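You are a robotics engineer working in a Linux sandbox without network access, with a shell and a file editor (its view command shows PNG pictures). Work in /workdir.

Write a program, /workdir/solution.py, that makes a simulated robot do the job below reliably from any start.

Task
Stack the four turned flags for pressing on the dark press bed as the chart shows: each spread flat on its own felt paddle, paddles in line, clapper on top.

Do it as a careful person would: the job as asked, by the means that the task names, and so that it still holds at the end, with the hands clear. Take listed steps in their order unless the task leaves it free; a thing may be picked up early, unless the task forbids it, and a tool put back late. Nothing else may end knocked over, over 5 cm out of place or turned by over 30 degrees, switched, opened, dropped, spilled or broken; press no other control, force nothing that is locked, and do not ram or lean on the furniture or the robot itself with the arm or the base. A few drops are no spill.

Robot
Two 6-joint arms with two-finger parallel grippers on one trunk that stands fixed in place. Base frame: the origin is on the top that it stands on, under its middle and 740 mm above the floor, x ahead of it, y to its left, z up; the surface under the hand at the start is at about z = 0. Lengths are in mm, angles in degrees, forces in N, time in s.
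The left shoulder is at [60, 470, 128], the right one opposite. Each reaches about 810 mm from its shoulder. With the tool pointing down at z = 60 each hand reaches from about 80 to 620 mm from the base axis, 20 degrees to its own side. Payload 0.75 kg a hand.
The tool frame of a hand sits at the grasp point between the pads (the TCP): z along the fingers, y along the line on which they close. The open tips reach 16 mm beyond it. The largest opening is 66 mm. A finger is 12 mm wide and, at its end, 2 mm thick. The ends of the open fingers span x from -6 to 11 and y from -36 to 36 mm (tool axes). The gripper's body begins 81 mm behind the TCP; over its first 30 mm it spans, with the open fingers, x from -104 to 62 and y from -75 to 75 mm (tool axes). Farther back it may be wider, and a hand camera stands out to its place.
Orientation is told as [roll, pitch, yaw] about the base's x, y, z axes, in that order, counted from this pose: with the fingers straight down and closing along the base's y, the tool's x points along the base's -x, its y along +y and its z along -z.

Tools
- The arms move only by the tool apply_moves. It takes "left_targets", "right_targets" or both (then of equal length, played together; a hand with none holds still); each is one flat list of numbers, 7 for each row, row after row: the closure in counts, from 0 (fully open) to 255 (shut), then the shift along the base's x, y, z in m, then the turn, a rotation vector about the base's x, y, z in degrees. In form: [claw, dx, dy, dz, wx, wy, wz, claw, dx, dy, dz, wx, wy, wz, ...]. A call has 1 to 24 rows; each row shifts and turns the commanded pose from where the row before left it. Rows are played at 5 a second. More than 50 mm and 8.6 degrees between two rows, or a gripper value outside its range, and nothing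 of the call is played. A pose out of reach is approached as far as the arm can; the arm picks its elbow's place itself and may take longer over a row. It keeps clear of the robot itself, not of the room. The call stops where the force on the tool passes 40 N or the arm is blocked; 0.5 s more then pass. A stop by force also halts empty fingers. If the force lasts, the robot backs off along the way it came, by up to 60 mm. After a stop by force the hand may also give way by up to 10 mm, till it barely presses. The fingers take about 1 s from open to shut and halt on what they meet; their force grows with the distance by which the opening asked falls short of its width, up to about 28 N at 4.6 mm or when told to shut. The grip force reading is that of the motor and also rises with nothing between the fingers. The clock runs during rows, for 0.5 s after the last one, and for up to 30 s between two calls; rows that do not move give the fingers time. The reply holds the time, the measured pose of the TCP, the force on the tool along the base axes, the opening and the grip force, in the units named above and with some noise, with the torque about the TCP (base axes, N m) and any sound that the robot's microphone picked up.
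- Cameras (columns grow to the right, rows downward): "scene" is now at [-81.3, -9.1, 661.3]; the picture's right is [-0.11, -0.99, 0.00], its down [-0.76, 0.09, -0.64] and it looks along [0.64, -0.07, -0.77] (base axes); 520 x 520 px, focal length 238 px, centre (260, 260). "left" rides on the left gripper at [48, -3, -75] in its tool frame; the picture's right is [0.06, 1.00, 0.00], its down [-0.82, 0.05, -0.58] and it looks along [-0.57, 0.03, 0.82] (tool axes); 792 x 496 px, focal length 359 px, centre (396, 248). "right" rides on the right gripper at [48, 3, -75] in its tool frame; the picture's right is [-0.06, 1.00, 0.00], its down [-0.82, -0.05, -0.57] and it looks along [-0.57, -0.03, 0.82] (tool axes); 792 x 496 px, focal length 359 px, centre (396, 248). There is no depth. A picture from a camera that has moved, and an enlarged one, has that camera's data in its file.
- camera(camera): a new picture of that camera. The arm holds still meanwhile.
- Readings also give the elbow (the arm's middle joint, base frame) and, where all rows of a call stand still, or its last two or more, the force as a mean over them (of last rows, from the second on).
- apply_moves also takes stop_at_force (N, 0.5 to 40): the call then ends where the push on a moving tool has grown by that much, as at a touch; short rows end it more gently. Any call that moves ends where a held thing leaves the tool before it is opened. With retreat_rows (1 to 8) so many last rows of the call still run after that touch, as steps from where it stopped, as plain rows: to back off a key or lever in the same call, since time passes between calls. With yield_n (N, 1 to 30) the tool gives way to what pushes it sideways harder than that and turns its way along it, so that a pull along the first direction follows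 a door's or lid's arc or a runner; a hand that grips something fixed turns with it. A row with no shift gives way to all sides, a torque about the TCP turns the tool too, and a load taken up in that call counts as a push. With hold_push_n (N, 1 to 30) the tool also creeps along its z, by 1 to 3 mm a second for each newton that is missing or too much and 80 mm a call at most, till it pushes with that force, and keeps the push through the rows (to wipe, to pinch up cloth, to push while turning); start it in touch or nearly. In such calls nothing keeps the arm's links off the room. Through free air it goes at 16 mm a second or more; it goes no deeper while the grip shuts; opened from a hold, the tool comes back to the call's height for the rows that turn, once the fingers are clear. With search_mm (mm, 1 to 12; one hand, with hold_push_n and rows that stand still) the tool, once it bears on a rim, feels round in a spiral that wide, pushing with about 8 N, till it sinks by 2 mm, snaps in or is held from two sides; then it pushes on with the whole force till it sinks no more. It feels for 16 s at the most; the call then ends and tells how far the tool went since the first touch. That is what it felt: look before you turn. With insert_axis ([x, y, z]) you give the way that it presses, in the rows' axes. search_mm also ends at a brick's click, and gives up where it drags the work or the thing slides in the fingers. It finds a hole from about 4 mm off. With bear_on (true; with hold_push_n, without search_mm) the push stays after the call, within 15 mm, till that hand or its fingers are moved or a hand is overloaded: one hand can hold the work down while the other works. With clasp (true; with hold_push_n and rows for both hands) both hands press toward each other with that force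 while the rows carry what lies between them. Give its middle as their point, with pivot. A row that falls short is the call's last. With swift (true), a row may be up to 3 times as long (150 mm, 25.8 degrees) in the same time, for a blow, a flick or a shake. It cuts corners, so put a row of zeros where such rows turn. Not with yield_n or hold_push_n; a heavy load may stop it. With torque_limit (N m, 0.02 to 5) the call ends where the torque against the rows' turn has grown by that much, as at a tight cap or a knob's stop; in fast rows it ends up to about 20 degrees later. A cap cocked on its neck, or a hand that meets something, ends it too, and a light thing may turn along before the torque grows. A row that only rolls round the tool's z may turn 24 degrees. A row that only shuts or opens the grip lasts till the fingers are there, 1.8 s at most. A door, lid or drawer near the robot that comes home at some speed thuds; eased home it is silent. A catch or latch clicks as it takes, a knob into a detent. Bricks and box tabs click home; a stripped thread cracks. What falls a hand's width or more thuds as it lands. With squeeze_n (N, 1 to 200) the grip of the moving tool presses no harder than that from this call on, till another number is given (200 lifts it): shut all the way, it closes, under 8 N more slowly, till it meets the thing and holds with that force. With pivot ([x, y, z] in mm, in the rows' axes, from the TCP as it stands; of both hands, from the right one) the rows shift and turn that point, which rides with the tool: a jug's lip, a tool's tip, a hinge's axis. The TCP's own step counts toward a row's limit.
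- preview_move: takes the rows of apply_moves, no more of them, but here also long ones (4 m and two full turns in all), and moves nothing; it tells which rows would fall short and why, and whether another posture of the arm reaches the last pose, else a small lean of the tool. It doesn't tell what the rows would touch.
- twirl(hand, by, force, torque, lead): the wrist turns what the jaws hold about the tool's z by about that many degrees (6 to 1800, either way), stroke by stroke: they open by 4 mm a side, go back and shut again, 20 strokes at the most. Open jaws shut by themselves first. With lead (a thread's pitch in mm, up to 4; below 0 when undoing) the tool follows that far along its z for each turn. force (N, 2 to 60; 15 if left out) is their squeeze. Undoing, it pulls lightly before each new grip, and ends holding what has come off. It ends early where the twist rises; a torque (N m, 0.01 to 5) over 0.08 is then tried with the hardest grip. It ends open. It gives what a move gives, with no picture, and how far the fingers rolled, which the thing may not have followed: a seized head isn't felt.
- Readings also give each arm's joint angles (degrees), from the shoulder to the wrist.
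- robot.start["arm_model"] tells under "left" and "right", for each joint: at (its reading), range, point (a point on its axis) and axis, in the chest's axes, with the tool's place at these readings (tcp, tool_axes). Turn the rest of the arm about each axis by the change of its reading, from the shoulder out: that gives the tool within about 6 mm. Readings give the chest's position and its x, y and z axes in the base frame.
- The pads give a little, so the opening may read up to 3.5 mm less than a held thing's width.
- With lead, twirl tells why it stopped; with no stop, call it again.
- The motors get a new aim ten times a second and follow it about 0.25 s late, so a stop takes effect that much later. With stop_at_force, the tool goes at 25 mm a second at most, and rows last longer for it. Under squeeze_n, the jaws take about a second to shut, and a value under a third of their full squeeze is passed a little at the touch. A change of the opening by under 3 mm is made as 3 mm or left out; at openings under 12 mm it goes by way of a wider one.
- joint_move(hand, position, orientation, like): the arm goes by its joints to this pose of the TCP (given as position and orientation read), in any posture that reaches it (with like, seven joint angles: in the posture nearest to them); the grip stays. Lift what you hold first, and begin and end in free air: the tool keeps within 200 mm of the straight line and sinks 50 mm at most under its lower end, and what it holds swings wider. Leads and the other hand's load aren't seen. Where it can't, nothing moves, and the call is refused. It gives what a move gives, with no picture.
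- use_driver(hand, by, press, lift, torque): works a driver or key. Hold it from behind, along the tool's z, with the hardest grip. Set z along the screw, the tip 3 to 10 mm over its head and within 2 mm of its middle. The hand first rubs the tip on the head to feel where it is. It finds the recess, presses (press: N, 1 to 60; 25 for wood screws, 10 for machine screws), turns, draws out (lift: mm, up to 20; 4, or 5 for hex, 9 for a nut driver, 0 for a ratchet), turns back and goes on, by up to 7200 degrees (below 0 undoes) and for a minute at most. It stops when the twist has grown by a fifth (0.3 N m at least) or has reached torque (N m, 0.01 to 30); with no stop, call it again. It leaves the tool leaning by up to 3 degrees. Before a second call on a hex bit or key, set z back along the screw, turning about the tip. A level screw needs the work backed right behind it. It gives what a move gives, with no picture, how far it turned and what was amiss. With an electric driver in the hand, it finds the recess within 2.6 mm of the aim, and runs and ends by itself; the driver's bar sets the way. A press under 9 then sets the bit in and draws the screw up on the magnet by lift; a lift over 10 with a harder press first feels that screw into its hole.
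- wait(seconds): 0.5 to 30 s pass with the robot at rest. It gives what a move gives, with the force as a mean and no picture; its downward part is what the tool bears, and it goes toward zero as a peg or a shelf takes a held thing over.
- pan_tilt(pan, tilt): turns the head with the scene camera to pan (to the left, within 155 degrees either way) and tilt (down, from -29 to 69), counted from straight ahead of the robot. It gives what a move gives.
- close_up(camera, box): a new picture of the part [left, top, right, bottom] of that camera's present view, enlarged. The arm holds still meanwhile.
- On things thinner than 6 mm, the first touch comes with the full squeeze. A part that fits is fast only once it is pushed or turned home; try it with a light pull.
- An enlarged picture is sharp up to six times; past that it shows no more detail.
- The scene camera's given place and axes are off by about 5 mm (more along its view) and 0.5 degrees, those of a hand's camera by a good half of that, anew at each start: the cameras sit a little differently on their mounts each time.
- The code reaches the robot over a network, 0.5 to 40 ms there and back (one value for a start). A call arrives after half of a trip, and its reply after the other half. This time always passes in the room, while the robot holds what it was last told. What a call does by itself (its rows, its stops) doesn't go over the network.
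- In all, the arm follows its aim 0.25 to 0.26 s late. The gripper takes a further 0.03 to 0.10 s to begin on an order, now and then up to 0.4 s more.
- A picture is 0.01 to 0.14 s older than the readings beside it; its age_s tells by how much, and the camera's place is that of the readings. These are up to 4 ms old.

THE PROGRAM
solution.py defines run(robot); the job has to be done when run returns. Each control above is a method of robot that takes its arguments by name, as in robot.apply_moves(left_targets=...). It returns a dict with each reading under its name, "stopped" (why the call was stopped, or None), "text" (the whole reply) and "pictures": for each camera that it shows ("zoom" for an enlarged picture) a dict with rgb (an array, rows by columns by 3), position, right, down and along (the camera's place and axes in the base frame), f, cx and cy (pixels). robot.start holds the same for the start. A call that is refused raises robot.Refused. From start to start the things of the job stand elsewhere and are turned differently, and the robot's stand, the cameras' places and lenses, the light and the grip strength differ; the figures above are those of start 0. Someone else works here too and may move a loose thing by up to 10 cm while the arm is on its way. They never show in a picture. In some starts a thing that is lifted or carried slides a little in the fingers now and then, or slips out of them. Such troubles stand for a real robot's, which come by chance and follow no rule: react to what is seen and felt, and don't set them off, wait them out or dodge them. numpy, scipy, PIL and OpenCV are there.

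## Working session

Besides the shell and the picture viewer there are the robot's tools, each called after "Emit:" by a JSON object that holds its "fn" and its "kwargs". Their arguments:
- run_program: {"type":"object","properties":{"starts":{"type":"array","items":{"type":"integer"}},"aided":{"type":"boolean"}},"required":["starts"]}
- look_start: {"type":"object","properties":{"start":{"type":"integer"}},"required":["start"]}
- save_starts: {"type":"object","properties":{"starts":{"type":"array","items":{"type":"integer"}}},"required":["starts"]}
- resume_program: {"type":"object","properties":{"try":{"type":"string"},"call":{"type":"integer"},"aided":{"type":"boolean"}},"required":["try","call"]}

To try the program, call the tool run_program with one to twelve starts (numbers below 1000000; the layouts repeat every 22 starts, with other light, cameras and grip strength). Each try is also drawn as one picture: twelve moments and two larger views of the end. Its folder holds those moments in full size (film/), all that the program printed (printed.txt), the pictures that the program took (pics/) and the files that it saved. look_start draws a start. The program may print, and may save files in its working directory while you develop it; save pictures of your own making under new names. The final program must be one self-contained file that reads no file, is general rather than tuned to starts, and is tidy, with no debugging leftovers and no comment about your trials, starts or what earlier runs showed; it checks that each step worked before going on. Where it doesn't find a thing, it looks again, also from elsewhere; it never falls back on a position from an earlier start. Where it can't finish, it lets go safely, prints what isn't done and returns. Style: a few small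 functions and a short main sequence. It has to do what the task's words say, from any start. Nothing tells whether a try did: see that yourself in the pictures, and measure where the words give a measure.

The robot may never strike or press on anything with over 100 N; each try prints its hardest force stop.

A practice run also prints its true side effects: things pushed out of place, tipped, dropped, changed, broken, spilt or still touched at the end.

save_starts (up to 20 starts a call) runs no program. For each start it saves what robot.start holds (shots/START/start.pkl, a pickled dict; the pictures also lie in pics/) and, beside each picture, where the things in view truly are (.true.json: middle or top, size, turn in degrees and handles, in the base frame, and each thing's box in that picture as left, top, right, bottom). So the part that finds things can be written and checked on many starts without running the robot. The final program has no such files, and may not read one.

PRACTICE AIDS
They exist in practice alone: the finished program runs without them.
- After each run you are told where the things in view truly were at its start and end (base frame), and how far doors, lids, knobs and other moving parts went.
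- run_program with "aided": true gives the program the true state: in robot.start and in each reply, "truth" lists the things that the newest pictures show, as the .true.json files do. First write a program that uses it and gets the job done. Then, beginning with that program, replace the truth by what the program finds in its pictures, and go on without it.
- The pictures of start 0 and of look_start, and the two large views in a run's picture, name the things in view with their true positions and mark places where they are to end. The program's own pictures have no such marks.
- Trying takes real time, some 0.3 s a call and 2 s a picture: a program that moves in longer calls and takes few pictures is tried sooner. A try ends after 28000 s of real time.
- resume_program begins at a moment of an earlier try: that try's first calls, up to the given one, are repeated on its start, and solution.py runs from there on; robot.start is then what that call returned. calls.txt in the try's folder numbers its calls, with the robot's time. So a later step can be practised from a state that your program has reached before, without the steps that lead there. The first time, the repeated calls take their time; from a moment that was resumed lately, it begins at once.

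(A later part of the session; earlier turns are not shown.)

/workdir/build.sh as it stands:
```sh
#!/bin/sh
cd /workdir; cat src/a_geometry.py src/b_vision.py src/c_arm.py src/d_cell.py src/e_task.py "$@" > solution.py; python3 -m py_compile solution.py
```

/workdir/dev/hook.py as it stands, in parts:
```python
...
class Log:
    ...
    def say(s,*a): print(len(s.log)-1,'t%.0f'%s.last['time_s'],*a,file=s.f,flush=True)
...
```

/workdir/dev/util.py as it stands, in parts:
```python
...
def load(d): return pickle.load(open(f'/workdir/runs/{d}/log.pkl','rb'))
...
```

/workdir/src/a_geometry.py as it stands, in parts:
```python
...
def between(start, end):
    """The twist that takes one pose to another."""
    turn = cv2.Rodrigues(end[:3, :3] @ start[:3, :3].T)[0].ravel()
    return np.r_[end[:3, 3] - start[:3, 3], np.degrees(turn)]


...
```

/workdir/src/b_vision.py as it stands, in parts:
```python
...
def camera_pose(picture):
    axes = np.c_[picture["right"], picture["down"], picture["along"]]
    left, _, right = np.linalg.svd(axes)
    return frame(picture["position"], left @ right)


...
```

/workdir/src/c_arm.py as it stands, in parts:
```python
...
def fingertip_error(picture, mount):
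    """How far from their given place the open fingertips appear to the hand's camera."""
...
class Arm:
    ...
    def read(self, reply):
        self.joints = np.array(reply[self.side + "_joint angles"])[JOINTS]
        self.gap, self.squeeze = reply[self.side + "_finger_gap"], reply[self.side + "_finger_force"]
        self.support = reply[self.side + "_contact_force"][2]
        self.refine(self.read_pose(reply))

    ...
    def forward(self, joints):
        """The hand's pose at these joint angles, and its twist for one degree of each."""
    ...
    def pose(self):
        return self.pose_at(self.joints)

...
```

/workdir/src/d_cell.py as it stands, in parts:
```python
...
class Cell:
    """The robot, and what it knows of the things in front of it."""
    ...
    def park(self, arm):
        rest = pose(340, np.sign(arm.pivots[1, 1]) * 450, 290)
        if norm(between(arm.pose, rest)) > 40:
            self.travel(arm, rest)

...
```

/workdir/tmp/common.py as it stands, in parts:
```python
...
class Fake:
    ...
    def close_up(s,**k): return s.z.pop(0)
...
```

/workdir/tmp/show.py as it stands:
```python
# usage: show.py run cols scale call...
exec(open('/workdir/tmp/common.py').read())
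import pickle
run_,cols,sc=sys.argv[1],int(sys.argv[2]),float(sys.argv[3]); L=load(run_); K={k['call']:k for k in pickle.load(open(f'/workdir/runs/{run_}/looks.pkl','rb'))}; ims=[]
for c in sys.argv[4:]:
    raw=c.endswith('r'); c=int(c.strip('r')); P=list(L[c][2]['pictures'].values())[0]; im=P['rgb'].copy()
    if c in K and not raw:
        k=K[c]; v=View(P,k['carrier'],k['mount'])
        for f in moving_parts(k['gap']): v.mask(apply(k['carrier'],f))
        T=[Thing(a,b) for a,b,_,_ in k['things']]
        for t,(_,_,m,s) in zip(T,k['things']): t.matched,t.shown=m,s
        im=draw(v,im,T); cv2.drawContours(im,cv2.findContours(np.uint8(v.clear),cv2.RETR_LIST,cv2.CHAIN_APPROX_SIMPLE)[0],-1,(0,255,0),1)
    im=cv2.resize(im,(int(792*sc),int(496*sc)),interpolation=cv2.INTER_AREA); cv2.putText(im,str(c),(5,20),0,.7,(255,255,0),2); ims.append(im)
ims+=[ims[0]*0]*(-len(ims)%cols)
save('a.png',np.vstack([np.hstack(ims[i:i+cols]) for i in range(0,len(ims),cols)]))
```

View /workdir/tmp/a.png

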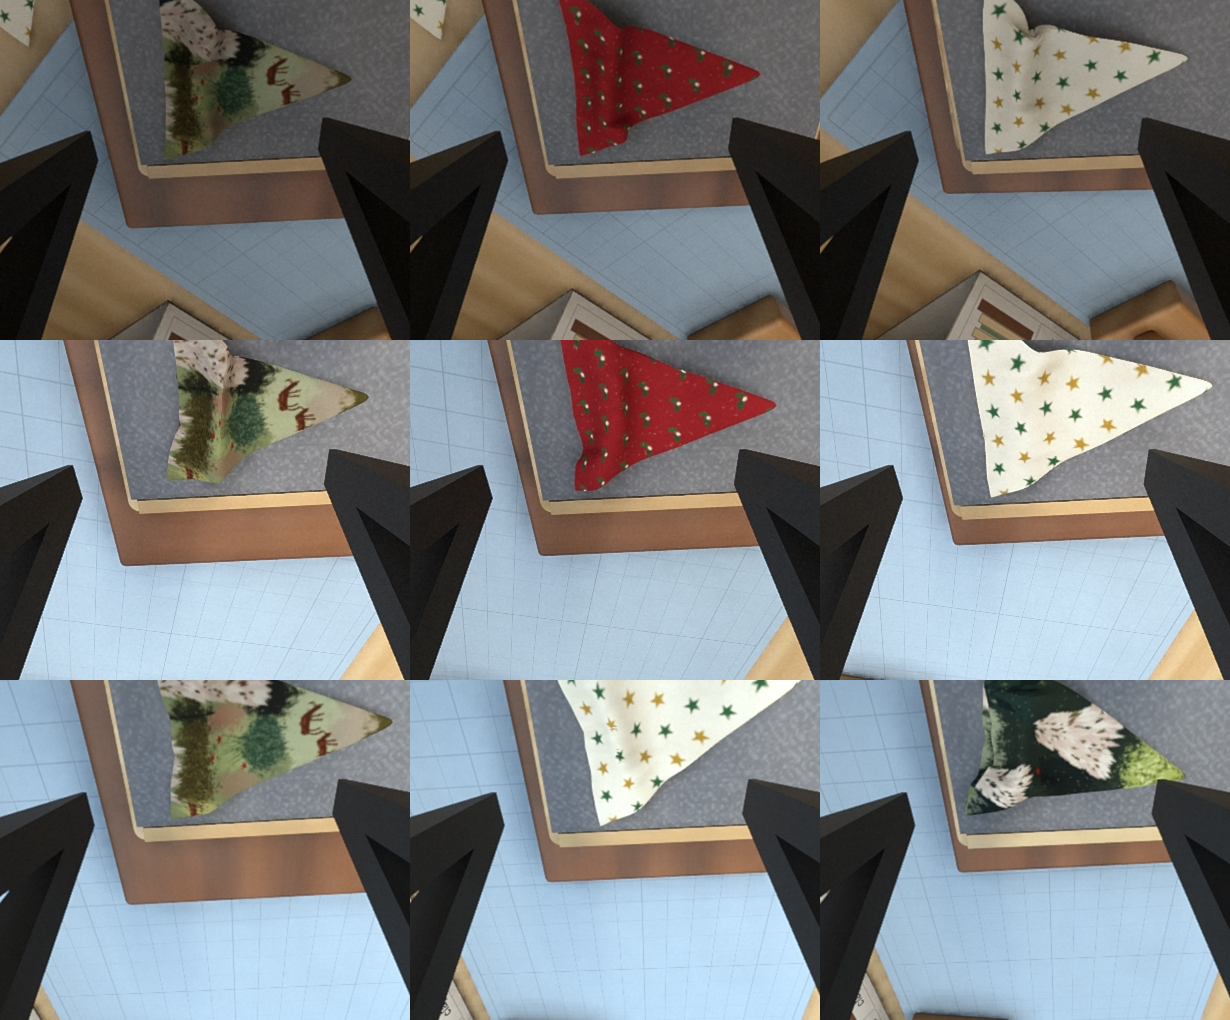

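```bash
cd /workdir && grep -E "survey|move_rigid|move_flag|DONE|xx|seated|hold gap" runs/024_start3/dev.txt | sed -n 18,60p | cut -c1-330; sed -n '/^199 t261 DONE/,/^217/p' runs/024_start3/dev.txt | cut -c1-170 | head -20; python3 - <<'EOF'
import pickle,cv2,numpy as np
ims=[]
for run,k in (('024_start7',0),('024_start5',2),('024_start3',2)):
    L=pickle.load(open(f'/workdir/runs/{run}/log.pkl','rb'))
    Z=[l[2]['pictures']['zoom']['rgb'] for l in L if l[0]=='close_up']
    im=np.hstack(Z[3*k:3*k+3]); print(im.shape); ims.append(cv2.resize(im,(1500,500),interpolation=cv2.INTER_AREA))
cv2.imwrite('/workdir/tmp/a.png',np.vstack(ims)[...,::-1])
EOF
cat > dev/e10.py <<'EOF'
def _run(robot):
    cell=Cell(robot); arm=cell.left; cell.park(arm)
    for hand in (pose(186,375,100,8,-24),pose(186,375,100,8,24),pose(166,371,54,8,24),pose(166,371,35,8,0),pose(166,371,35,188,0)):
        t=between(arm.forward(arm.aim)[0],hand)
        r=robot.preview_move(left_targets=[0,*t[:3]/1000,*t[3:]]); LOG.say('PV',{k:v for k,v in r.items() if k!='text'},r['text'])
EOF
./build.sh dev/hook.py dev/e10.py
```

```text
104 t126   xx add_layer the holly is not where it was
109 t132 survey stack 3 boa(351 52 -0|-1 t0.0) bed(323 -247 12|13 t0.0) pad(331 -243 36|13 t0.0) dee(356 -239 47|16 t0.0) pad(334 -247 49|13 t0.0) pad(217 221 12|173 t0.0) pad(253 419 12|95 t0.0) cla(458 115 12|173 t0.0) sta(393 -396 0|0 t0.0) for(257 -521 -0|-18 t0.1)
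115 t154   seated False [-24.1  15.3   0.3  -0.    0.  139.2]
115 t154 move_flag right holly (324 -234 60|152 t0.0) grip (10 0 16|-90 t0.0) to (351 -243 60|13 t0.0)
117 t159   seated True [10.5  1.4  0.3 -0.  -0.  -1.1]
117 t159 DONE holly 4
117 t159 move_rigid left paddle (217 221 12|173 t0.0) grip (-82 0 19|180 t0.0) to (282 0 12|-0 t0.0)
126 t170   hold gap 29.1
147 t192 move_rigid right paddle (281 1 12|-1 t0.0) grip (-82 0 19|0 t0.0) to (334 -247 62|13 t0.0)
156 t210   hold gap 29.1
174 t226   seated True [-1.   0.6  0.   0.   0.   0.3]
174 t226 DONE paddle 5
174 t226 move_flag right star (394 -395 0|0 t0.0) grip (10 0 16|90 t0.0) to (349 -243 73|14 t0.0)
188 t246   hold gap 3.1
199 t261   seated True [-2.3 -0.5  0.   0.   0.   3. ]
199 t261 DONE star 6
199 t261 move_rigid left paddle (253 419 12|95 t0.0) grip (-82 0 19|0 t0.0) to (282 0 12|-0 t0.0)
207 t275   xx take_hold the fingers didn't get hold of the paddle
207 t275   xx move_rigid the fingers didn't get hold of the paddle
207 t275   xx add_layer the fingers didn't get hold of the paddle
214 t283 survey stack 0 boa(351 52 -0|-1 t0.0) bed(319 -248 12|13 t0.0) pad(254 419 12|96 t0.0) pad(499 -282 12|-38 t12.9) cla(460 115 12|172 t0.0) dee(222 428 12|78 t0.0) hol(378 -260 34|-31 t0.0) sta(371 -210 34|6 t0.0) for(259 -521 -0|-18 t0.1)
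214 t283   xx add_layer no hand can take the paddle
217 t283 survey stack 0 boa(351 52 -0|-1 t0.0) bed(319 -248 12|13 t0.0) pad(251 419 12|96 t0.0) pad(496 -282 11|-38 t13.3) pad(309 -248 36|23 t0.0) cla(456 115 12|173 t0.0) hol(379 -257 34|-43 t0.0) sta(227 383 12|-64 t0.0) for(256 -520 -0|-18 t0.1)
217 t283   seated False [-18.3   2.6   0.    0.    0.    9.9]
217 t283 move_rigid right paddle (309 -248 36|23 t0.0) grip (-82 0 19|0 t0.0) to (327 -246 36|13 t0.0)
224 t330   hold gap 29.1
241 t344   seated False [-1.9 -0.8 11.8  0.2  0.1  0.1]
241 t344 move_rigid right paddle (324 -248 48|13 t0.2) grip (-82 0 19|0 t0.0) to (325 -247 36|13 t0.0)
249 t350   hold gap 29.1
267 t364   seated False [ 0.5 -1.  11.8  0.5 -0.3  0.3]
267 t364 move_rigid right paddle (324 -247 48|13 t0.5) grip (-82 0 19|0 t0.0) to (324 -246 36|13 t0.0)
274 t370   hold gap 29.1
290 t383   seated False [ 1.3 -0.3 11.8  0.4 -0.2  0.2]
290 t383 move_rigid right paddle (325 -246 48|13 t0.5) grip (-82 0 19|0 t0.0) to (323 -246 36|13 t0.0)
297 t388   hold gap 29.1
314 t402   seated False [-0.1 -0.2 11.8  0.7  0.2  0.4]
314 t402 move_rigid right paddle (323 -246 48|13 t0.7) grip (-82 0 19|0 t0.0) to (323 -246 36|13 t0.0)
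322 t409   hold gap 29.1
333 t416   xx follow the right arm was stopped: stopped in row 2 (right hand): the force on the tool passed its limit at 40 N (the readings are from after the stop); the commanded pose is now the measured one
333 t416   xx move_rigid the right arm was stopped: stopped in row 2 (right hand): the force on the tool passed its limit at 40 N (the readings are from after the stop); the commanded pose is now the measured one
333 t416   xx add_layer the right arm was stopped: stopped in row 2 (right hand): the force on the tool passed its limit at 40 N (the readings are from after the stop); the commanded pose is now the measured one
355 t434 survey stack 0 boa(351 52 -0|-1 t0.0) bed(319 -247 12|14 t0.0) pad(252 419 12|96 t0.0) pad(504 -275 11|-41 t14.6) cla(456 115 12|173 t0.0) hol(398 -270 34|-39 t0.0) sta(378 -214 34|4 t0.0) for(256 -520 -0|-18 t0.1)
355 t434   xx add_layer no hand can take the paddle
199 t261 DONE star 6
199 t261 move_rigid left paddle (253 419 12|95 t0.0) grip (-82 0 19|0 t0.0) to (282 0 12|-0 t0.0)
200 t266     move r (340 -450 290|0 t0.0) n1 [ 0.1 -0.1  0.6  0.1  0.2 -0.1] F [ 1.  0. -5.]
201 t270     move l (259 338 106|95 t0.0) n1 [-0.7 -1.1 -5.4  0.3  0.   0.1] F [1. 0. 4.]
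202 t270   look l [ 2.3  1.4 -0.8 -0.1 -0.2 -0.1] 154/231 paddle 175/179 (251 420 12|94 t0.8) err[6 2 0|-1] T0 
203 t272     move l (257 338 56|94 t0.0) n1 [-0.2 -0.9 -2.6  0.1  0.1 -0.1] F [-0. -0.  4.]
204 t272   look l [-0.3  1.  -0.3 -0.1 -0.1  0.1] 144/221 paddle 149/163 (251 420 13|94 t0.9) err[6 2 1|-1] T0 
206 t274     move l (257 339 31|94 t0.0) n1 [-0.1  0.7 -1.4 -0.1 -0.  -0.1] F [1. 0. 5.]
207 t275   xx take_hold the fingers didn't get hold of the paddle
207 t275   xx move_rigid the fingers didn't get hold of the paddle
207 t275   xx add_layer the fingers didn't get hold of the paddle
209 t278     move l (258 338 92|94 t0.2) n1 [ 0.4 -0.2  1.2  0.2  0.3 -0.1] F [ 2. -0. -6.]
211 t283     move l (340 450 290|0 t0.0) n1 [ 1.3  1.2  1.1 -0.6  0.6  0. ] F [-6. -0. -7.]
214 t283 survey stack 0 boa(351 52 -0|-1 t0.0) bed(319 -248 12|13 t0.0) pad(254 419 12|96 t0.0) pad(499 -282 12|-38 t12.9) cla(460 115 12|172 t0.0) dee(222 428 12|78 t0.0
214 t283   xx add_layer no hand can take the paddle
217 t283 survey stack 0 boa(351 52 -0|-1 t0.0) bed(319 -248 12|13 t0.0) pad(251 419 12|96 t0.0) pad(496 -282 11|-38 t13.3) pad(309 -248 36|23 t0.0) cla(456 115 12|173 t0.
(520, 1560, 3)
(520, 1560, 3)
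(520, 1560, 3)
```

View /workdir/tmp/a.png

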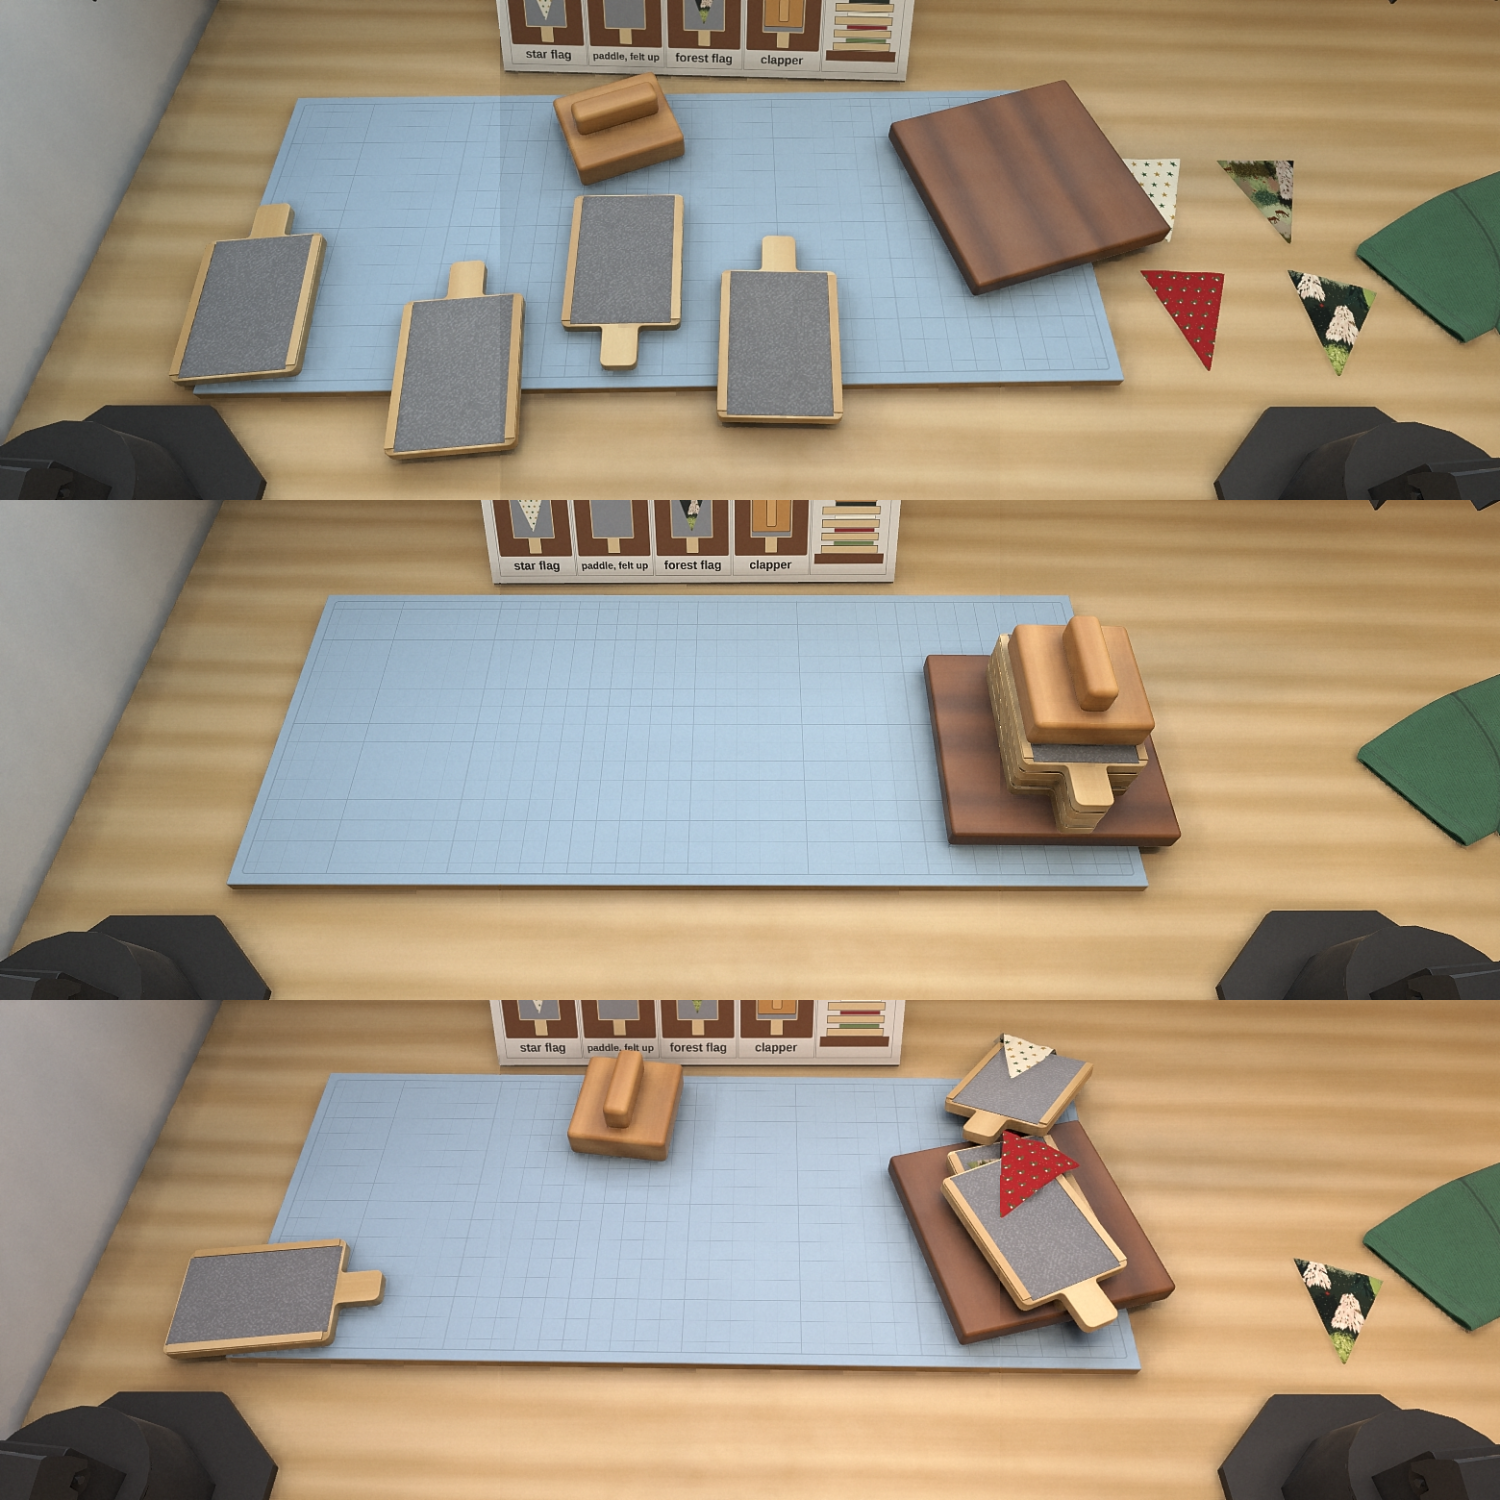

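Emit:
{"fn": "run_program", "kwargs": {"starts": [2], "aided": true}}

```text
start 2: the program ran to its end; ended at 5 s after 8 calls; force stops 0; side effects: none; picture: runs/025_start2/film.png
truly, at the start (base frame, mm): felt paddle middle [210.0, -53.0, 19.0], turned 84.0 degrees; felt paddle middle [281.0, 72.0, 19.0], turned -91.0 degrees; felt paddle middle [258.0, 206.0, 19.0], turned -77.0 degrees; felt paddle middle [218.0, 374.0, 19.0], turned -81.0 degrees; turned deer flag middle [394.0, -505.0, 1.0], its own corners [[420.0, -543.0, 1.0], [420.0, -467.0, 1.0], [320.0, -505.0, 1.0], [320.0, -505.0, 1.0]], 100% lying open; turned holly flag middle [267.0, -396.0, 1.0], its own corners [[291.0, -435.0, 1.0], [294.0, -360.0, 1.0], [193.0, -393.0, 0.0], [193.0, -393.0, 0.0]], 100% lying open; turned star flag middle [395.0, -394.0, 1.0], its own corners [[422.0, -432.0, 1.0], [420.0, -356.0, 1.0], [322.0, -394.0, 0.0], [322.0, -394.0, 0.0]], 100% lying open; turned forest flag middle [259.0, -521.0, 1.0], its own corners [[272.0, -565.0, 1.0], [295.0, -493.0, 1.0], [189.0, -500.0, 0.0], [189.0, -500.0, 0.0]], 100% lying open; wooden clapper middle [445.0, 3.0, 40.0], turned -1.0 degrees; dark press bed middle [326.0, -260.0, 24.0], turned 49.0 degrees; blue project board middle [341.0, 35.0, 6.0], turned -91.0 degrees; pressing chart middle [625.0, 47.0, 133.0], turned -91.0 degrees
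truly, at the end (base frame, mm): felt paddle middle [210.0, -53.0, 19.0], turned 84.0 degrees; felt paddle middle [281.0, 72.0, 19.0], turned -91.0 degrees; felt paddle middle [258.0, 206.0, 19.0], turned -77.0 degrees; felt paddle middle [218.0, 374.0, 19.0], turned -81.0 degrees; turned deer flag middle [394.0, -505.0, 1.0], its own corners [[420.0, -543.0, 1.0], [420.0, -467.0, 1.0], [320.0, -505.0, 1.0], [320.0, -505.0, 1.0]], 100% lying open; turned holly flag middle [267.0, -396.0, 1.0], its own corners [[291.0, -435.0, 1.0], [294.0, -360.0, 1.0], [193.0, -393.0, 0.0], [193.0, -393.0, 0.0]], 100% lying open; turned star flag middle [395.0, -394.0, 1.0], its own corners [[422.0, -432.0, 1.0], [420.0, -356.0, 1.0], [322.0, -394.0, 0.0], [322.0, -394.0, 0.0]], 100% lying open; turned forest flag middle [259.0, -521.0, 1.0], its own corners [[272.0, -565.0, 1.0], [295.0, -493.0, 1.0], [189.0, -500.0, 0.0], [189.0, -500.0, 0.0]], 100% lying open; wooden clapper middle [445.0, 3.0, 40.0], turned -1.0 degrees; dark press bed middle [326.0, -260.0, 24.0], turned 49.0 degrees
```

```bash
cd /workdir && grep PV runs/025_start2/dev.txt | cut -c1-700; python3 - <<'EOF'
import pickle,numpy as np
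np.set_printoptions(precision=1,suppress=True,linewidth=200)
L=pickle.load(open('runs/024_start3/log.pkl','rb'))
for c in range(196,213):
    n,k,r=L[c]
    print(c,n,r.get('time_s'),r.get('right_position'),r.get('right_orientation'),r.get('right_contact_force'),r.get('left_position'),r.get('left_finger_gap'),r.get('sound'),r.get('stopped'))
    if 'truth' in r and r.get('pictures'): print('     ',[(t['name'][:11],np.round(t['centre']).tolist(),t['yaw']) for t in r['truth'] if 'padd' in t['name']])
print(np.reshape(L[200][1]['right_targets'],(-1,7))*[1,1000,1000,1000,1,1,1]); print(L[200][2]['text'][-600:])
EOF
```

```text
3 t5 PV {'stopped': None, 'every row is in reach': '', 'truth': [{'name': 'felt paddle', 'centre': [210.0, -53.0, 19.0], 'size': [100.0, 171.0, 13.0], 'yaw': 84.0, 'tilt': 0, 'foot_top_z': [12.0, 25.0]}, {'name': 'felt paddle', 'centre': [281.0, 72.0, 19.0], 'size': [100.0, 171.0, 13.0], 'yaw': -91.0, 'tilt': 0, 'foot_top_z': [12.0, 25.0]}, {'name': 'felt paddle', 'centre': [258.0, 206.0, 19.0], 'size': [100.0, 171.0, 13.0], 'yaw': -77.0, 'tilt': 0, 'foot_top_z': [12.0, 25.0]}, {'name': 'felt paddle', 'centre': [218.0, 374.0, 19.0], 'size': [100.0, 171.0, 13.0], 'yaw': -81.0, 'tilt': 0, 'foot_top_z': [12.0, 25.0]}, {'name': 'turned deer flag', 'centre': [394.0, -505.0, 1.0], 'corners': [[320
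4 t5 PV {'stopped': None, 'every row is in reach': '', 'truth': [{'name': 'felt paddle', 'centre': [210.0, -53.0, 19.0], 'size': [100.0, 171.0, 13.0], 'yaw': 84.0, 'tilt': 0, 'foot_top_z': [12.0, 25.0]}, {'name': 'felt paddle', 'centre': [281.0, 72.0, 19.0], 'size': [100.0, 171.0, 13.0], 'yaw': -91.0, 'tilt': 0, 'foot_top_z': [12.0, 25.0]}, {'name': 'felt paddle', 'centre': [258.0, 206.0, 19.0], 'size': [100.0, 171.0, 13.0], 'yaw': -77.0, 'tilt': 0, 'foot_top_z': [12.0, 25.0]}, {'name': 'felt paddle', 'centre': [218.0, 374.0, 19.0], 'size': [100.0, 171.0, 13.0], 'yaw': -81.0, 'tilt': 0, 'foot_top_z': [12.0, 25.0]}, {'name': 'turned deer flag', 'centre': [394.0, -505.0, 1.0], 'corners': [[320
5 t5 PV {'stopped': None, 'left hand would fall short': "row 1 (row 1: the arm would meet the robot's body; short by 25.0 mm and 2.0 degrees; no clear posture reaches the last pose from here)", 'truth': [{'name': 'felt paddle', 'centre': [210.0, -53.0, 19.0], 'size': [100.0, 171.0, 13.0], 'yaw': 84.0, 'tilt': 0, 'foot_top_z': [12.0, 25.0]}, {'name': 'felt paddle', 'centre': [281.0, 72.0, 19.0], 'size': [100.0, 171.0, 13.0], 'yaw': -91.0, 'tilt': 0, 'foot_top_z': [12.0, 25.0]}, {'name': 'felt paddle', 'centre': [258.0, 206.0, 19.0], 'size': [100.0, 171.0, 13.0], 'yaw': -77.0, 'tilt': 0, 'foot_top_z': [12.0, 25.0]}, {'name': 'felt paddle', 'centre': [218.0, 374.0, 19.0], 'size': [100.0, 171.0,
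6 t5 PV {'stopped': None, 'left hand would fall short': "row 1 (row 1: the arm would meet the robot's body; short by 39.0 mm and 1.0 degrees; no clear posture reaches the last pose from here)", 'truth': [{'name': 'felt paddle', 'centre': [210.0, -53.0, 19.0], 'size': [100.0, 171.0, 13.0], 'yaw': 84.0, 'tilt': 0, 'foot_top_z': [12.0, 25.0]}, {'name': 'felt paddle', 'centre': [281.0, 72.0, 19.0], 'size': [100.0, 171.0, 13.0], 'yaw': -91.0, 'tilt': 0, 'foot_top_z': [12.0, 25.0]}, {'name': 'felt paddle', 'centre': [258.0, 206.0, 19.0], 'size': [100.0, 171.0, 13.0], 'yaw': -77.0, 'tilt': 0, 'foot_top_z': [12.0, 25.0]}, {'name': 'felt paddle', 'centre': [218.0, 374.0, 19.0], 'size': [100.0, 171.0,
7 t5 PV {'stopped': None, 'left hand would fall short': "row 1 (row 1: the arm would meet the robot's body; short by 54.0 mm and 29.0 degrees; no clear posture reaches the last pose from here)", 'truth': [{'name': 'felt paddle', 'centre': [210.0, -53.0, 19.0], 'size': [100.0, 171.0, 13.0], 'yaw': 84.0, 'tilt': 0, 'foot_top_z': [12.0, 25.0]}, {'name': 'felt paddle', 'centre': [281.0, 72.0, 19.0], 'size': [100.0, 171.0, 13.0], 'yaw': -91.0, 'tilt': 0, 'foot_top_z': [12.0, 25.0]}, {'name': 'felt paddle', 'centre': [258.0, 206.0, 19.0], 'size': [100.0, 171.0, 13.0], 'yaw': -77.0, 'tilt': 0, 'foot_top_z': [12.0, 25.0]}, {'name': 'felt paddle', 'centre': [218.0, 374.0, 19.0], 'size': [100.0, 171.0
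196 apply_moves 258.4 [356.7, -237.8, 92.3] [-2.2, 0.8, 104.0] [2.1, 0.6, 4.3] [337.5, 447.3, 308.5] 66.0 None None
197 apply_moves 259.9 [354.9, -237.1, 148.7] [-1.5, 0.8, 103.8] [0.6, -0.2, -6.3] [337.5, 447.3, 308.5] 66.0 None None
198 apply_moves 261.0 [354.8, -236.6, 150.8] [-1.7, 0.6, 103.8] [3.9, 2.2, -3.5] [337.5, 447.3, 308.5] 66.0 None None
199 camera None None None None None None None None
      [('felt paddle', [309.0, -250.0, 43.0], -76.0), ('felt paddle', [310.0, -251.0, 56.0], -76.0), ('felt paddle', [310.0, -250.0, 69.0], -76.0), ('felt paddle', [247.0, 400.0, 19.0], 5.0)]
200 apply_moves 266.2 [332.6, -445.7, 289.6] [-0.9, -1.0, 0.2] [0.7, 0.5, -5.1] [337.6, 447.3, 308.4] 66.0 None None
201 apply_moves 270.4 [332.4, -446.0, 291.2] [-0.8, -1.2, 0.2] [2.5, 1.2, -2.5] [256.0, 336.9, 119.4] 66.0 None None
202 camera None None None None None None None None
      [('felt paddle', [309.0, -250.0, 43.0], -76.0), ('felt paddle', [310.0, -251.0, 56.0], -76.0), ('felt paddle', [310.0, -250.0, 69.0], -76.0), ('felt paddle', [247.0, 400.0, 19.0], 5.0)]
203 apply_moves 271.5 [332.4, -446.1, 291.6] [-0.8, -1.3, 0.2] [2.5, 0.7, -2.7] [251.4, 336.5, 66.9] 66.0 None None
204 camera None None None None None None None None
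      [('felt paddle', [309.0, -250.0, 43.0], -76.0), ('felt paddle', [310.0, -251.0, 56.0], -76.0), ('felt paddle', [310.0, -250.0, 69.0], -76.0), ('felt paddle', [247.0, 400.0, 19.0], 5.0)]
205 apply_moves 272.7 [332.4, -446.1, 292.1] [-0.8, -1.4, 0.1] [1.4, 1.4, -2.9] [251.1, 336.5, 65.7] 54.0 None None
206 apply_moves 273.8 [332.3, -446.1, 292.4] [-0.8, -1.4, 0.1] [3.3, 0.6, -2.4] [251.8, 335.0, 40.7] 54.0 None None
207 apply_moves 275.1 [332.5, -446.4, 292.4] [-0.8, -1.4, 0.1] [2.4, 0.5, -1.8] [251.4, 334.7, 40.3] 0.0 None None
208 apply_moves 276.3 [332.5, -446.4, 292.6] [-0.8, -1.5, 0.1] [2.5, 0.6, -1.4] [252.9, 334.8, 40.3] 29.6 None None
209 apply_moves 277.8 [332.4, -446.4, 292.9] [-0.8, -1.5, 0.1] [3.0, 0.3, -1.2] [251.3, 334.4, 99.1] 30.0 None None
210 apply_moves 278.9 [332.4, -446.3, 292.9] [-0.8, -1.6, 0.1] [2.6, 0.6, -0.8] [251.4, 334.5, 100.1] 66.0 None None
211 apply_moves 283.1 [332.4, -446.4, 293.7] [-0.7, -1.7, 0.1] [2.4, -0.4, 0.3] [333.5, 443.9, 297.6] 66.0 None None
212 close_up None None None None None None None None
      [('felt paddle', [309.0, -250.0, 43.0], -76.0), ('felt paddle', [280.0, -248.0, 56.0], -67.0), ('felt paddle', [460.0, -259.0, 35.0], -123.0), ('felt paddle', [247.0, 400.0, 19.0], 6.0)]
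[[  0.    2.   -3.3   4.5   0.5  -0.5  -1.2]
 [  0.   -5.4  -8.1  -4.6  -0.8   1.1  -2.1]
 [  0.   -0.8  -6.9   4.5   0.1   0.1  -3.4]
 [  0.   -1.1  -9.4   6.1   0.2   0.1  -4.7]
 [  0.   -1.4 -11.7   7.6   0.2   0.1  -5.8]
 [  0.   -1.6 -13.6   8.8   0.2   0.1  -6.8]
 [  0.   -1.8 -15.2   9.8   0.3   0.1  -7.5]
 [  0.   -1.9 -16.2  10.7   0.3   0.   -8.1]
 [  0.   -0.   -7.4   7.6   0.5  -0.2  -4.2]
 [  0.   -0.   -7.4   7.6   0.5  -0.2  -4.2]
 [  0.   -1.1  -8.7   5.6   0.2   0.   -4.3]
 [  0.   -1.1  -8.7   5.6   0.2   0.   -4.3]
 [  0.   -2.2 -17.1  11.1   0.3   0.1  -8.4]
 [  0.   -2.3 -15.9  10.7   0.4   0.1  -8.1]
 [  0.   -2.  -15.1   9.9   0.3   0.   -7.5]
 [  0.   -1.8 -13.5   8.9   0.2   0.   -6.7]
 [  0.   -1.5 -11.6   7.7   0.2   0.   -5.8]
 [  0.   -1.3  -8.9   6.2   0.3   0.   -4.6]
 [  0.   -0.9  -6.8   4.6   0.1   0.   -3.4]
 [  0.   -0.4  -4.2   2.5   0.1   0.1  -2.1]
 [  0.   -0.1  -1.4   0.9   0.    0.   -0.7]]
_finger_force: 0.2
left_joint angles: [3.1, -14.0, 0.0, 89.7, 2.2, 103.6, 5.3]
left_elbow: [45.0, 471.1, 434.0]
right_position: [332.6, -445.7, 289.6]
right_orientation: [-0.9, -1.0, 0.2]
right_contact_force: [0.7, 0.5, -5.1]
right_ft_torque: [-0.03, -0.25, -0.01]
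right_finger_gap: 65.8
right_finger_force: 0.0
right_joint angles: [5.8, -15.8, 0.0, 94.9, -1.0, 100.0, 5.3]
right_elbow: [36.0, -472.0, 432.9]
right joints allow a turn about the tool's z of: [170.0, -180.0]
chest position: [0.0, -0.0, 128.0]
chest axes: [[1.0, 0.0, 0.0], [0.0, 1.0, 0.0], [0.0, 0.0, 1.0]]
head pan, tilt: [0.1, 58.1]
```

View /workdir/runs/024_start3/film.png

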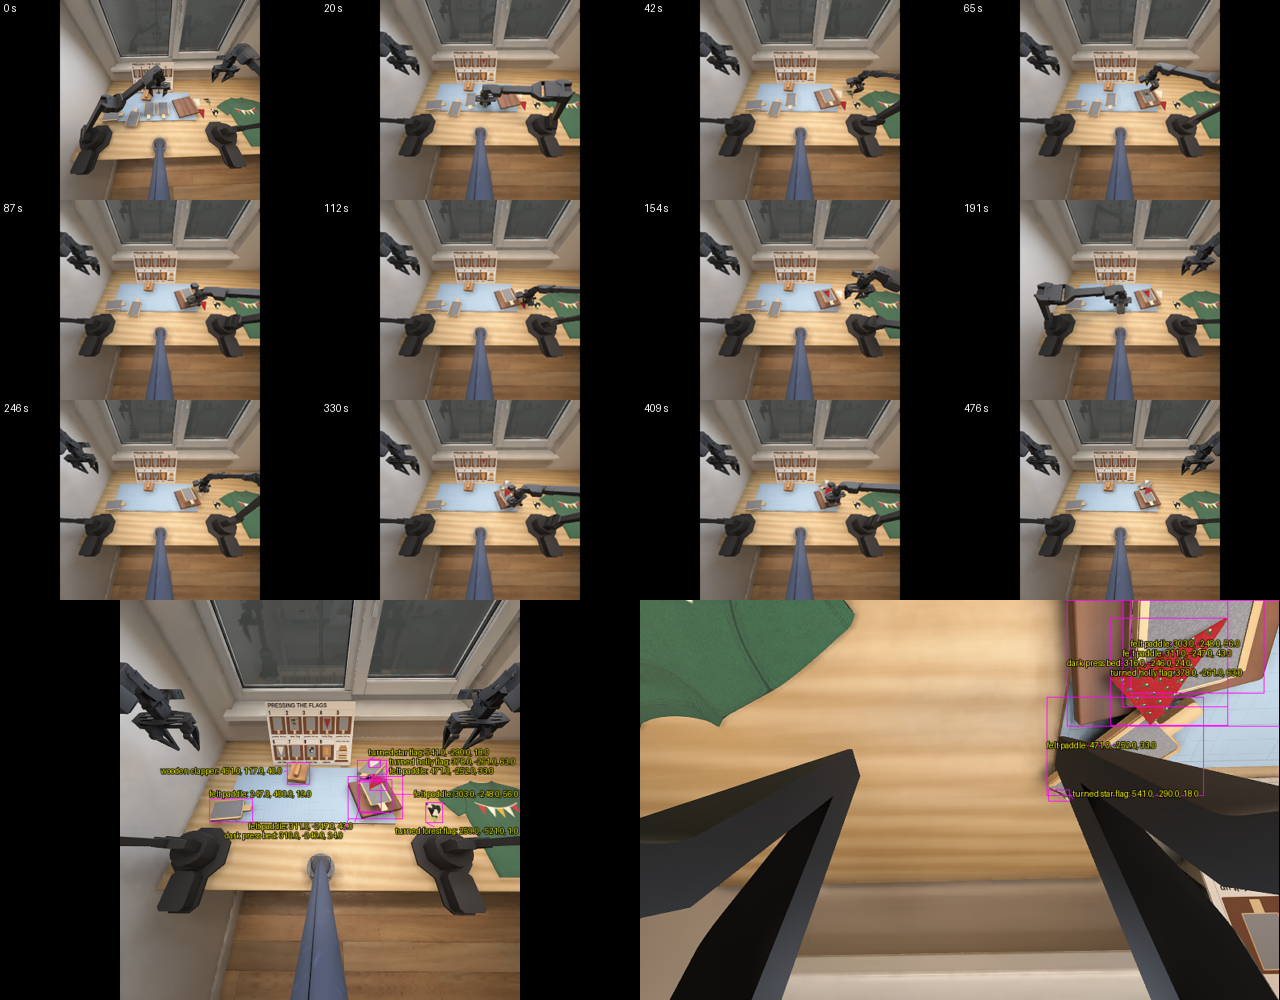

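```bash
cd /workdir && cat > dev/e11.py <<'EOF'
def run(robot):
    for i in range(30):
        t=robot.wait(seconds=0.5)['time_s']
        r=robot.close_up(camera='scene',box=[330,170,450,290])
        if i%10==0 or 1: print(t,[(t['name'][5:11],np.round(t['centre']).astype(int).tolist(),t.get('tilt',t.get('lies_open'))) for t in r['truth'] if ('padd' in t['name'] or 'holly' in t['name']) and t['centre'][1]<0],file=open('dev.txt','a'))
EOF
./build.sh dev/e11.py; python3 tmp/show.py 024_start3 2 1 202 204
```

```text
(no output)
```

Emit:
{"fn": "resume_program", "kwargs": {"try": "024_start3", "call": 204, "aided": true}}

```text
start 3: the program ran to its end; ended at 303 s after 60 calls; force stops 0; side effects: none; picture: runs/026_start3/film.png
truly, at the start (base frame, mm): felt paddle middle [286.0, -41.0, 19.0], turned -91.0 degrees; felt paddle middle [287.0, 89.0, 19.0], turned -91.0 degrees; felt paddle middle [228.0, 219.0, 19.0], turned 83.0 degrees; felt paddle middle [247.0, 400.0, 19.0], turned 5.0 degrees; turned deer flag middle [394.0, -505.0, 1.0], its own corners [[420.0, -543.0, 1.0], [420.0, -467.0, 1.0], [320.0, -505.0, 1.0], [320.0, -505.0, 1.0]], 100% lying open; turned holly flag middle [267.0, -396.0, 1.0], its own corners [[291.0, -435.0, 1.0], [294.0, -360.0, 1.0], [194.0, -393.0, 0.0], [194.0, -393.0, 0.0]], 100% lying open; turned star flag middle [395.0, -394.0, 1.0], its own corners [[422.0, -432.0, 1.0], [421.0, -356.0, 1.0], [322.0, -394.0, 0.0], [322.0, -394.0, 0.0]], 100% lying open; turned forest flag middle [259.0, -521.0, 1.0], its own corners [[272.0, -564.0, 1.0], [296.0, -493.0, 1.0], [189.0, -499.0, 0.0], [189.0, -499.0, 0.0]], 100% lying open; wooden clapper middle [451.0, 117.0, 40.0], turned 83.0 degrees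; dark press bed middle [315.0, -247.0, 24.0], turned 14.0 degrees; blue project board middle [347.0, 53.0, 6.0], turned -91.0 degrees; pressing chart middle [625.0, 50.0, 133.0], turned -90.0 degrees
truly, at the end (base frame, mm): felt paddle middle [309.0, -250.0, 43.0], turned -76.0 degrees; felt paddle middle [310.0, -251.0, 56.0], turned -76.0 degrees; felt paddle middle [310.0, -250.0, 69.0], turned -76.0 degrees; felt paddle middle [247.0, 400.0, 19.0], turned 5.0 degrees; turned star flag middle [349.0, -241.0, 76.0], its own corners [[381.0, -270.0, 77.0], [364.0, -198.0, 75.0], [283.0, -263.0, 75.0], [283.0, -263.0, 75.0]], 100% lying open; turned forest flag middle [259.0, -521.0, 1.0], its own corners [[272.0, -564.0, 1.0], [296.0, -493.0, 1.0], [189.0, -499.0, 0.0], [189.0, -499.0, 0.0]], 100% lying open; wooden clapper middle [451.0, 117.0, 40.0], turned 83.0 degrees; dark press bed middle [315.0, -247.0, 24.0], turned 14.0 degrees; blue project board middle [347.0, 53.0, 6.0], turned -91.0 degrees
```

View /workdir/tmp/a.png

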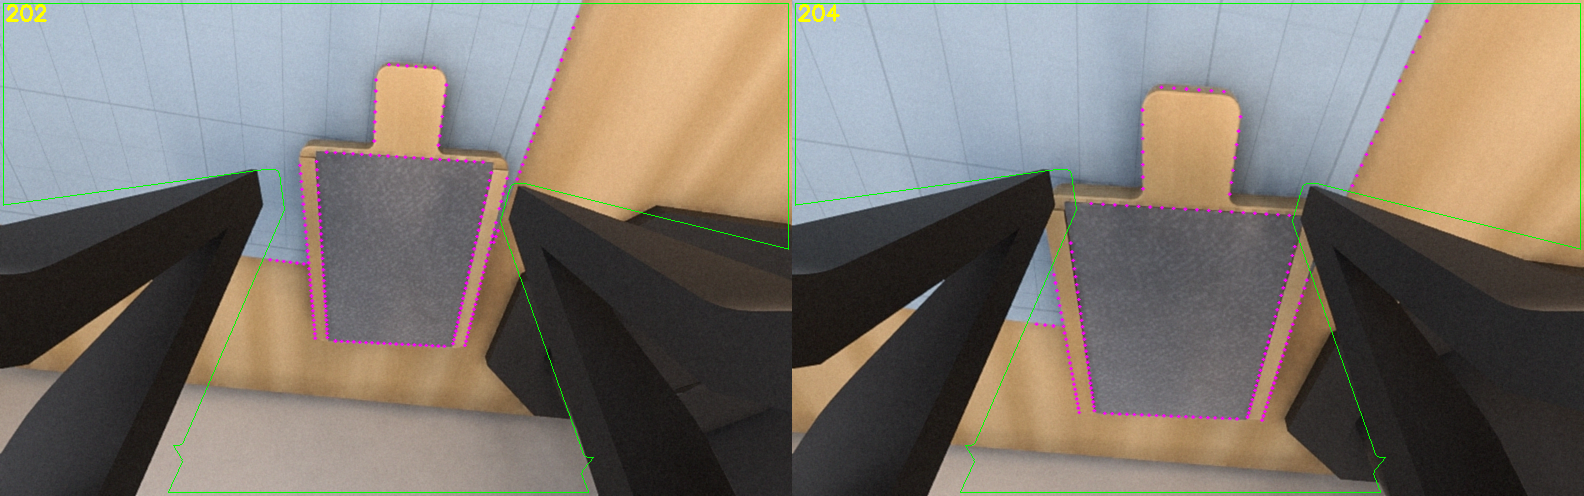

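```bash
cd /workdir && cat tmp/common.py | head -20; cat > tmp/tips.py <<'EOF'
exec(open('/workdir/tmp/common.py').read())
import glob,os
for d in sorted(glob.glob('/workdir/runs/02[1-4]*')):
    L=load(os.path.basename(d)); S=L[0][2]
    for side in ('left','right'):
        r,p,y=S[side+'_orientation']; mount=inv(pose(*S[side+'_position'],y,p,r))@camera_pose(S['pictures'][side]); E=[fingertip_error(S['pictures'][side],mount)]; gap=66
        for n,k,rep in L[1:]:
            gap=rep.get(side+'_finger_gap',gap)
            if n=='camera' and k['camera']==side and gap>65: E.append(fingertip_error(rep['pictures'][side],mount))
        E=np.array(E); print(os.path.basename(d),side[0],len(E),'start',E[0].round(1),'med',np.median(E,0).round(1),'mad',np.median(abs(E-np.median(E,0)),0).round(1),'rej',(norm(E,axis=1)>=9).sum())
EOF
./build.sh; python3 tmp/tips.py; cat > dev/e11.py <<'EOF'
def run(robot):
    for i in range(3):
        r=robot.close_up(camera='scene',box=[330,170,450,290]); t=robot.wait(seconds=0.5)['time_s']
        print(t,[(t['name'][5:11],np.round(t['centre']).astype(int).tolist(),t.get('tilt',t.get('lies_open'))) for t in r['truth'] if ('padd' in t['name'] or 'holly' in t['name']) and t['centre'][1]<0])
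EOF
./build.sh dev/e11.py
```

```text
import sys,time,glob; sys.path.insert(0,'/workdir/dev')
from util import load,save
for f in ('a_geometry','b_vision','c_arm'): exec(open(f'/workdir/src/{f}.py').read())
np.set_printoptions(precision=1,suppress=True,linewidth=200)
def truth(L,upto=None):
    T={}
    for n,k,r in L[:upto]:
        for t in r.get('truth',[]):
            c=np.array(t['centre'],float); nm=t['name']
            if 'paddle' in nm: T[nm,round(c[1]/10)]=Thing('paddle',pose(c[0],c[1],c[2]-7,t['yaw']+90)@pose(18))
            elif 'bed' in nm: T[nm]=Thing('bed',pose(c[0],c[1],c[2]-12,t['yaw']))
            elif 'board' in nm: T[nm]=Thing('board',pose(c[0],c[1],0,t['yaw']+90))
            elif 'clapper' in nm: T[nm]=Thing('clapper',pose(c[0],c[1],c[2]-28,t['yaw']+90))
            elif 'flag' in nm:
                C=np.array(t['own_corners'][:3]); m=C.mean(0); d=m-C[2]; T[nm]=Thing(nm.split()[1],pose(m[0],m[1],0,np.degrees(np.arctan2(d[1],d[0]))))
    return list(T.values())
def mosaic(L):
    Z=[r['pictures']['zoom'] for n,k,r in L if n=='close_up'][:3]
    return dict(Z[0],rgb=np.hstack([z['rgb'] for z in Z]))
def draw(view,rgb,things):
021_start9 l 7 start [-1.5  0.7  1.4] med [-1.5  0.7  1.4] mad [0. 0. 0.] rej 2
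021_start9 r 43 start [-1.   0.8 -3. ] med [-0.7  0.8 -3.9] mad [0.1 0.1 0.3] rej 1
022_start12 l 1 start [-0.1 -0.2  0.4] med [-0.1 -0.2  0.4] mad [0. 0. 0.] rej 0
022_start12 r 32 start [ 0.5  0.8 -3.2] med [ 0.6  0.8 -3.7] mad [0.2 0.1 0.4] rej 1
022_start5 l 7 start [ 2.2  0.6 -3. ] med [ 2.2  0.6 -3.1] mad [0.1 0.  0.1] rej 2
022_start5 r 47 start [-4.3  3.1  3.5] med [-4.1  3.1  3.1] mad [0.2 0.1 0.3] rej 11
022_start9 l 6 start [-1.5  0.7  1.4] med [-1.5  0.7  1.4] mad [0.  0.1 0.2] rej 1
022_start9 r 30 start [-1.   0.8 -3. ] med [-0.8  0.8 -3.7] mad [0.1 0.  0.4] rej 2
023_start24 l 1 start [-4.9 -0.5  3.8] med [-4.9 -0.5  3.8] mad [0. 0. 0.] rej 0
023_start24 r 23 start [-3.1  2.7  0.8] med [-3.2  2.8  0.8] mad [0.1 0.1 0.4] rej 3
023_start25 l 1 start [-2.8  0.5  3.9] med [-2.8  0.5  3.9] mad [0. 0. 0.] rej 0
023_start25 r 24 start [-1.4  3.6 -3. ] med [-1.   3.8 -4.2] mad [0.2 0.1 0.4] rej 0
023_start29 l 1 start [-5.1  1.8  0.8] med [-5.1  1.8  0.8] mad [0. 0. 0.] rej 0
023_start29 r 18 start [ 0.5  0.  -2.2] med [ 0.6 -0.  -2.7] mad [0.1 0.1 0.4] rej 2
023_start30 l 1 start [-1.3 -1.5  2.1] med [-1.3 -1.5  2.1] mad [0. 0. 0.] rej 0
023_start30 r 23 start [-3.2 -1.4  1.8] med [-3.2 -1.7  1.5] mad [0.  0.1 0.3] rej 0
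023_start31 l 1 start [-6.7 -0.7  4. ] med [-6.7 -0.7  4. ] mad [0. 0. 0.] rej 0
023_start31 r 25 start [-7.3  6.8  2.7] med [-7.3  6.8  2.7] mad [0.1 0.  0.3] rej 25
023_start32 l 1 start [-1.6 -1.9  3.3] med [-1.6 -1.9  3.3] mad [0. 0. 0.] rej 0
023_start32 r 22 start [-0.2 -0.  -1.1] med [-0.2  0.  -1.2] mad [0.2 0.  0.1] rej 0
023_start33 l 1 start [-1.3 -0.1  2.4] med [-1.3 -0.1  2.4] mad [0. 0. 0.] rej 0
023_start33 r 24 start [-8.1 -3.1  2.8] med [-7.7 -3.3  2.1] mad [0.1 0.  0.3] rej 3
023_start34 l 1 start [-0.2  1.8  2.8] med [-0.2  1.8  2.8] mad [0. 0. 0.] rej 0
023_start34 r 23 start [-4.9 -3.   5.9] med [-4.6 -3.2  5. ] mad [0.2 0.1 0.2] rej 2
024_start2 l 9 start [-2.6  1.8 -2.2] med [-2.5  1.9 -2.6] mad [0.  0.  0.1] rej 1
024_start2 r 25 start [ 3.7 -0.1 -1.1] med [ 3.5  0.1 -0.8] mad [0.1 0.1 0.3] rej 5
024_start3 l 6 start [-4.  -1.9  8.7] med [-4.  -1.9  8.6] mad [0.  0.1 0.2] rej 6
024_start3 r 38 start [-2.8 -2.4  6.7] med [-2.6 -2.3  6.4] mad [0.1 0.  0.1] rej 4
024_start5 l 10 start [ 2.2  0.6 -3. ] med [ 2.2  0.6 -3.2] mad [0.1 0.  0.2] rej 2
024_start5 r 33 start [-4.3  3.1  3.5] med [-4.1  3.1  3.1] mad [0.2 0.1 0.3] rej 9
024_start7 l 1 start [-3.  -1.5  2.8] med [-3.  -1.5  2.8] mad [0. 0. 0.] rej 0
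024_start7 r 1 start [-1.8  2.1  4.9] med [-1.8  2.1  4.9] mad [0. 0. 0.] rej 0
```

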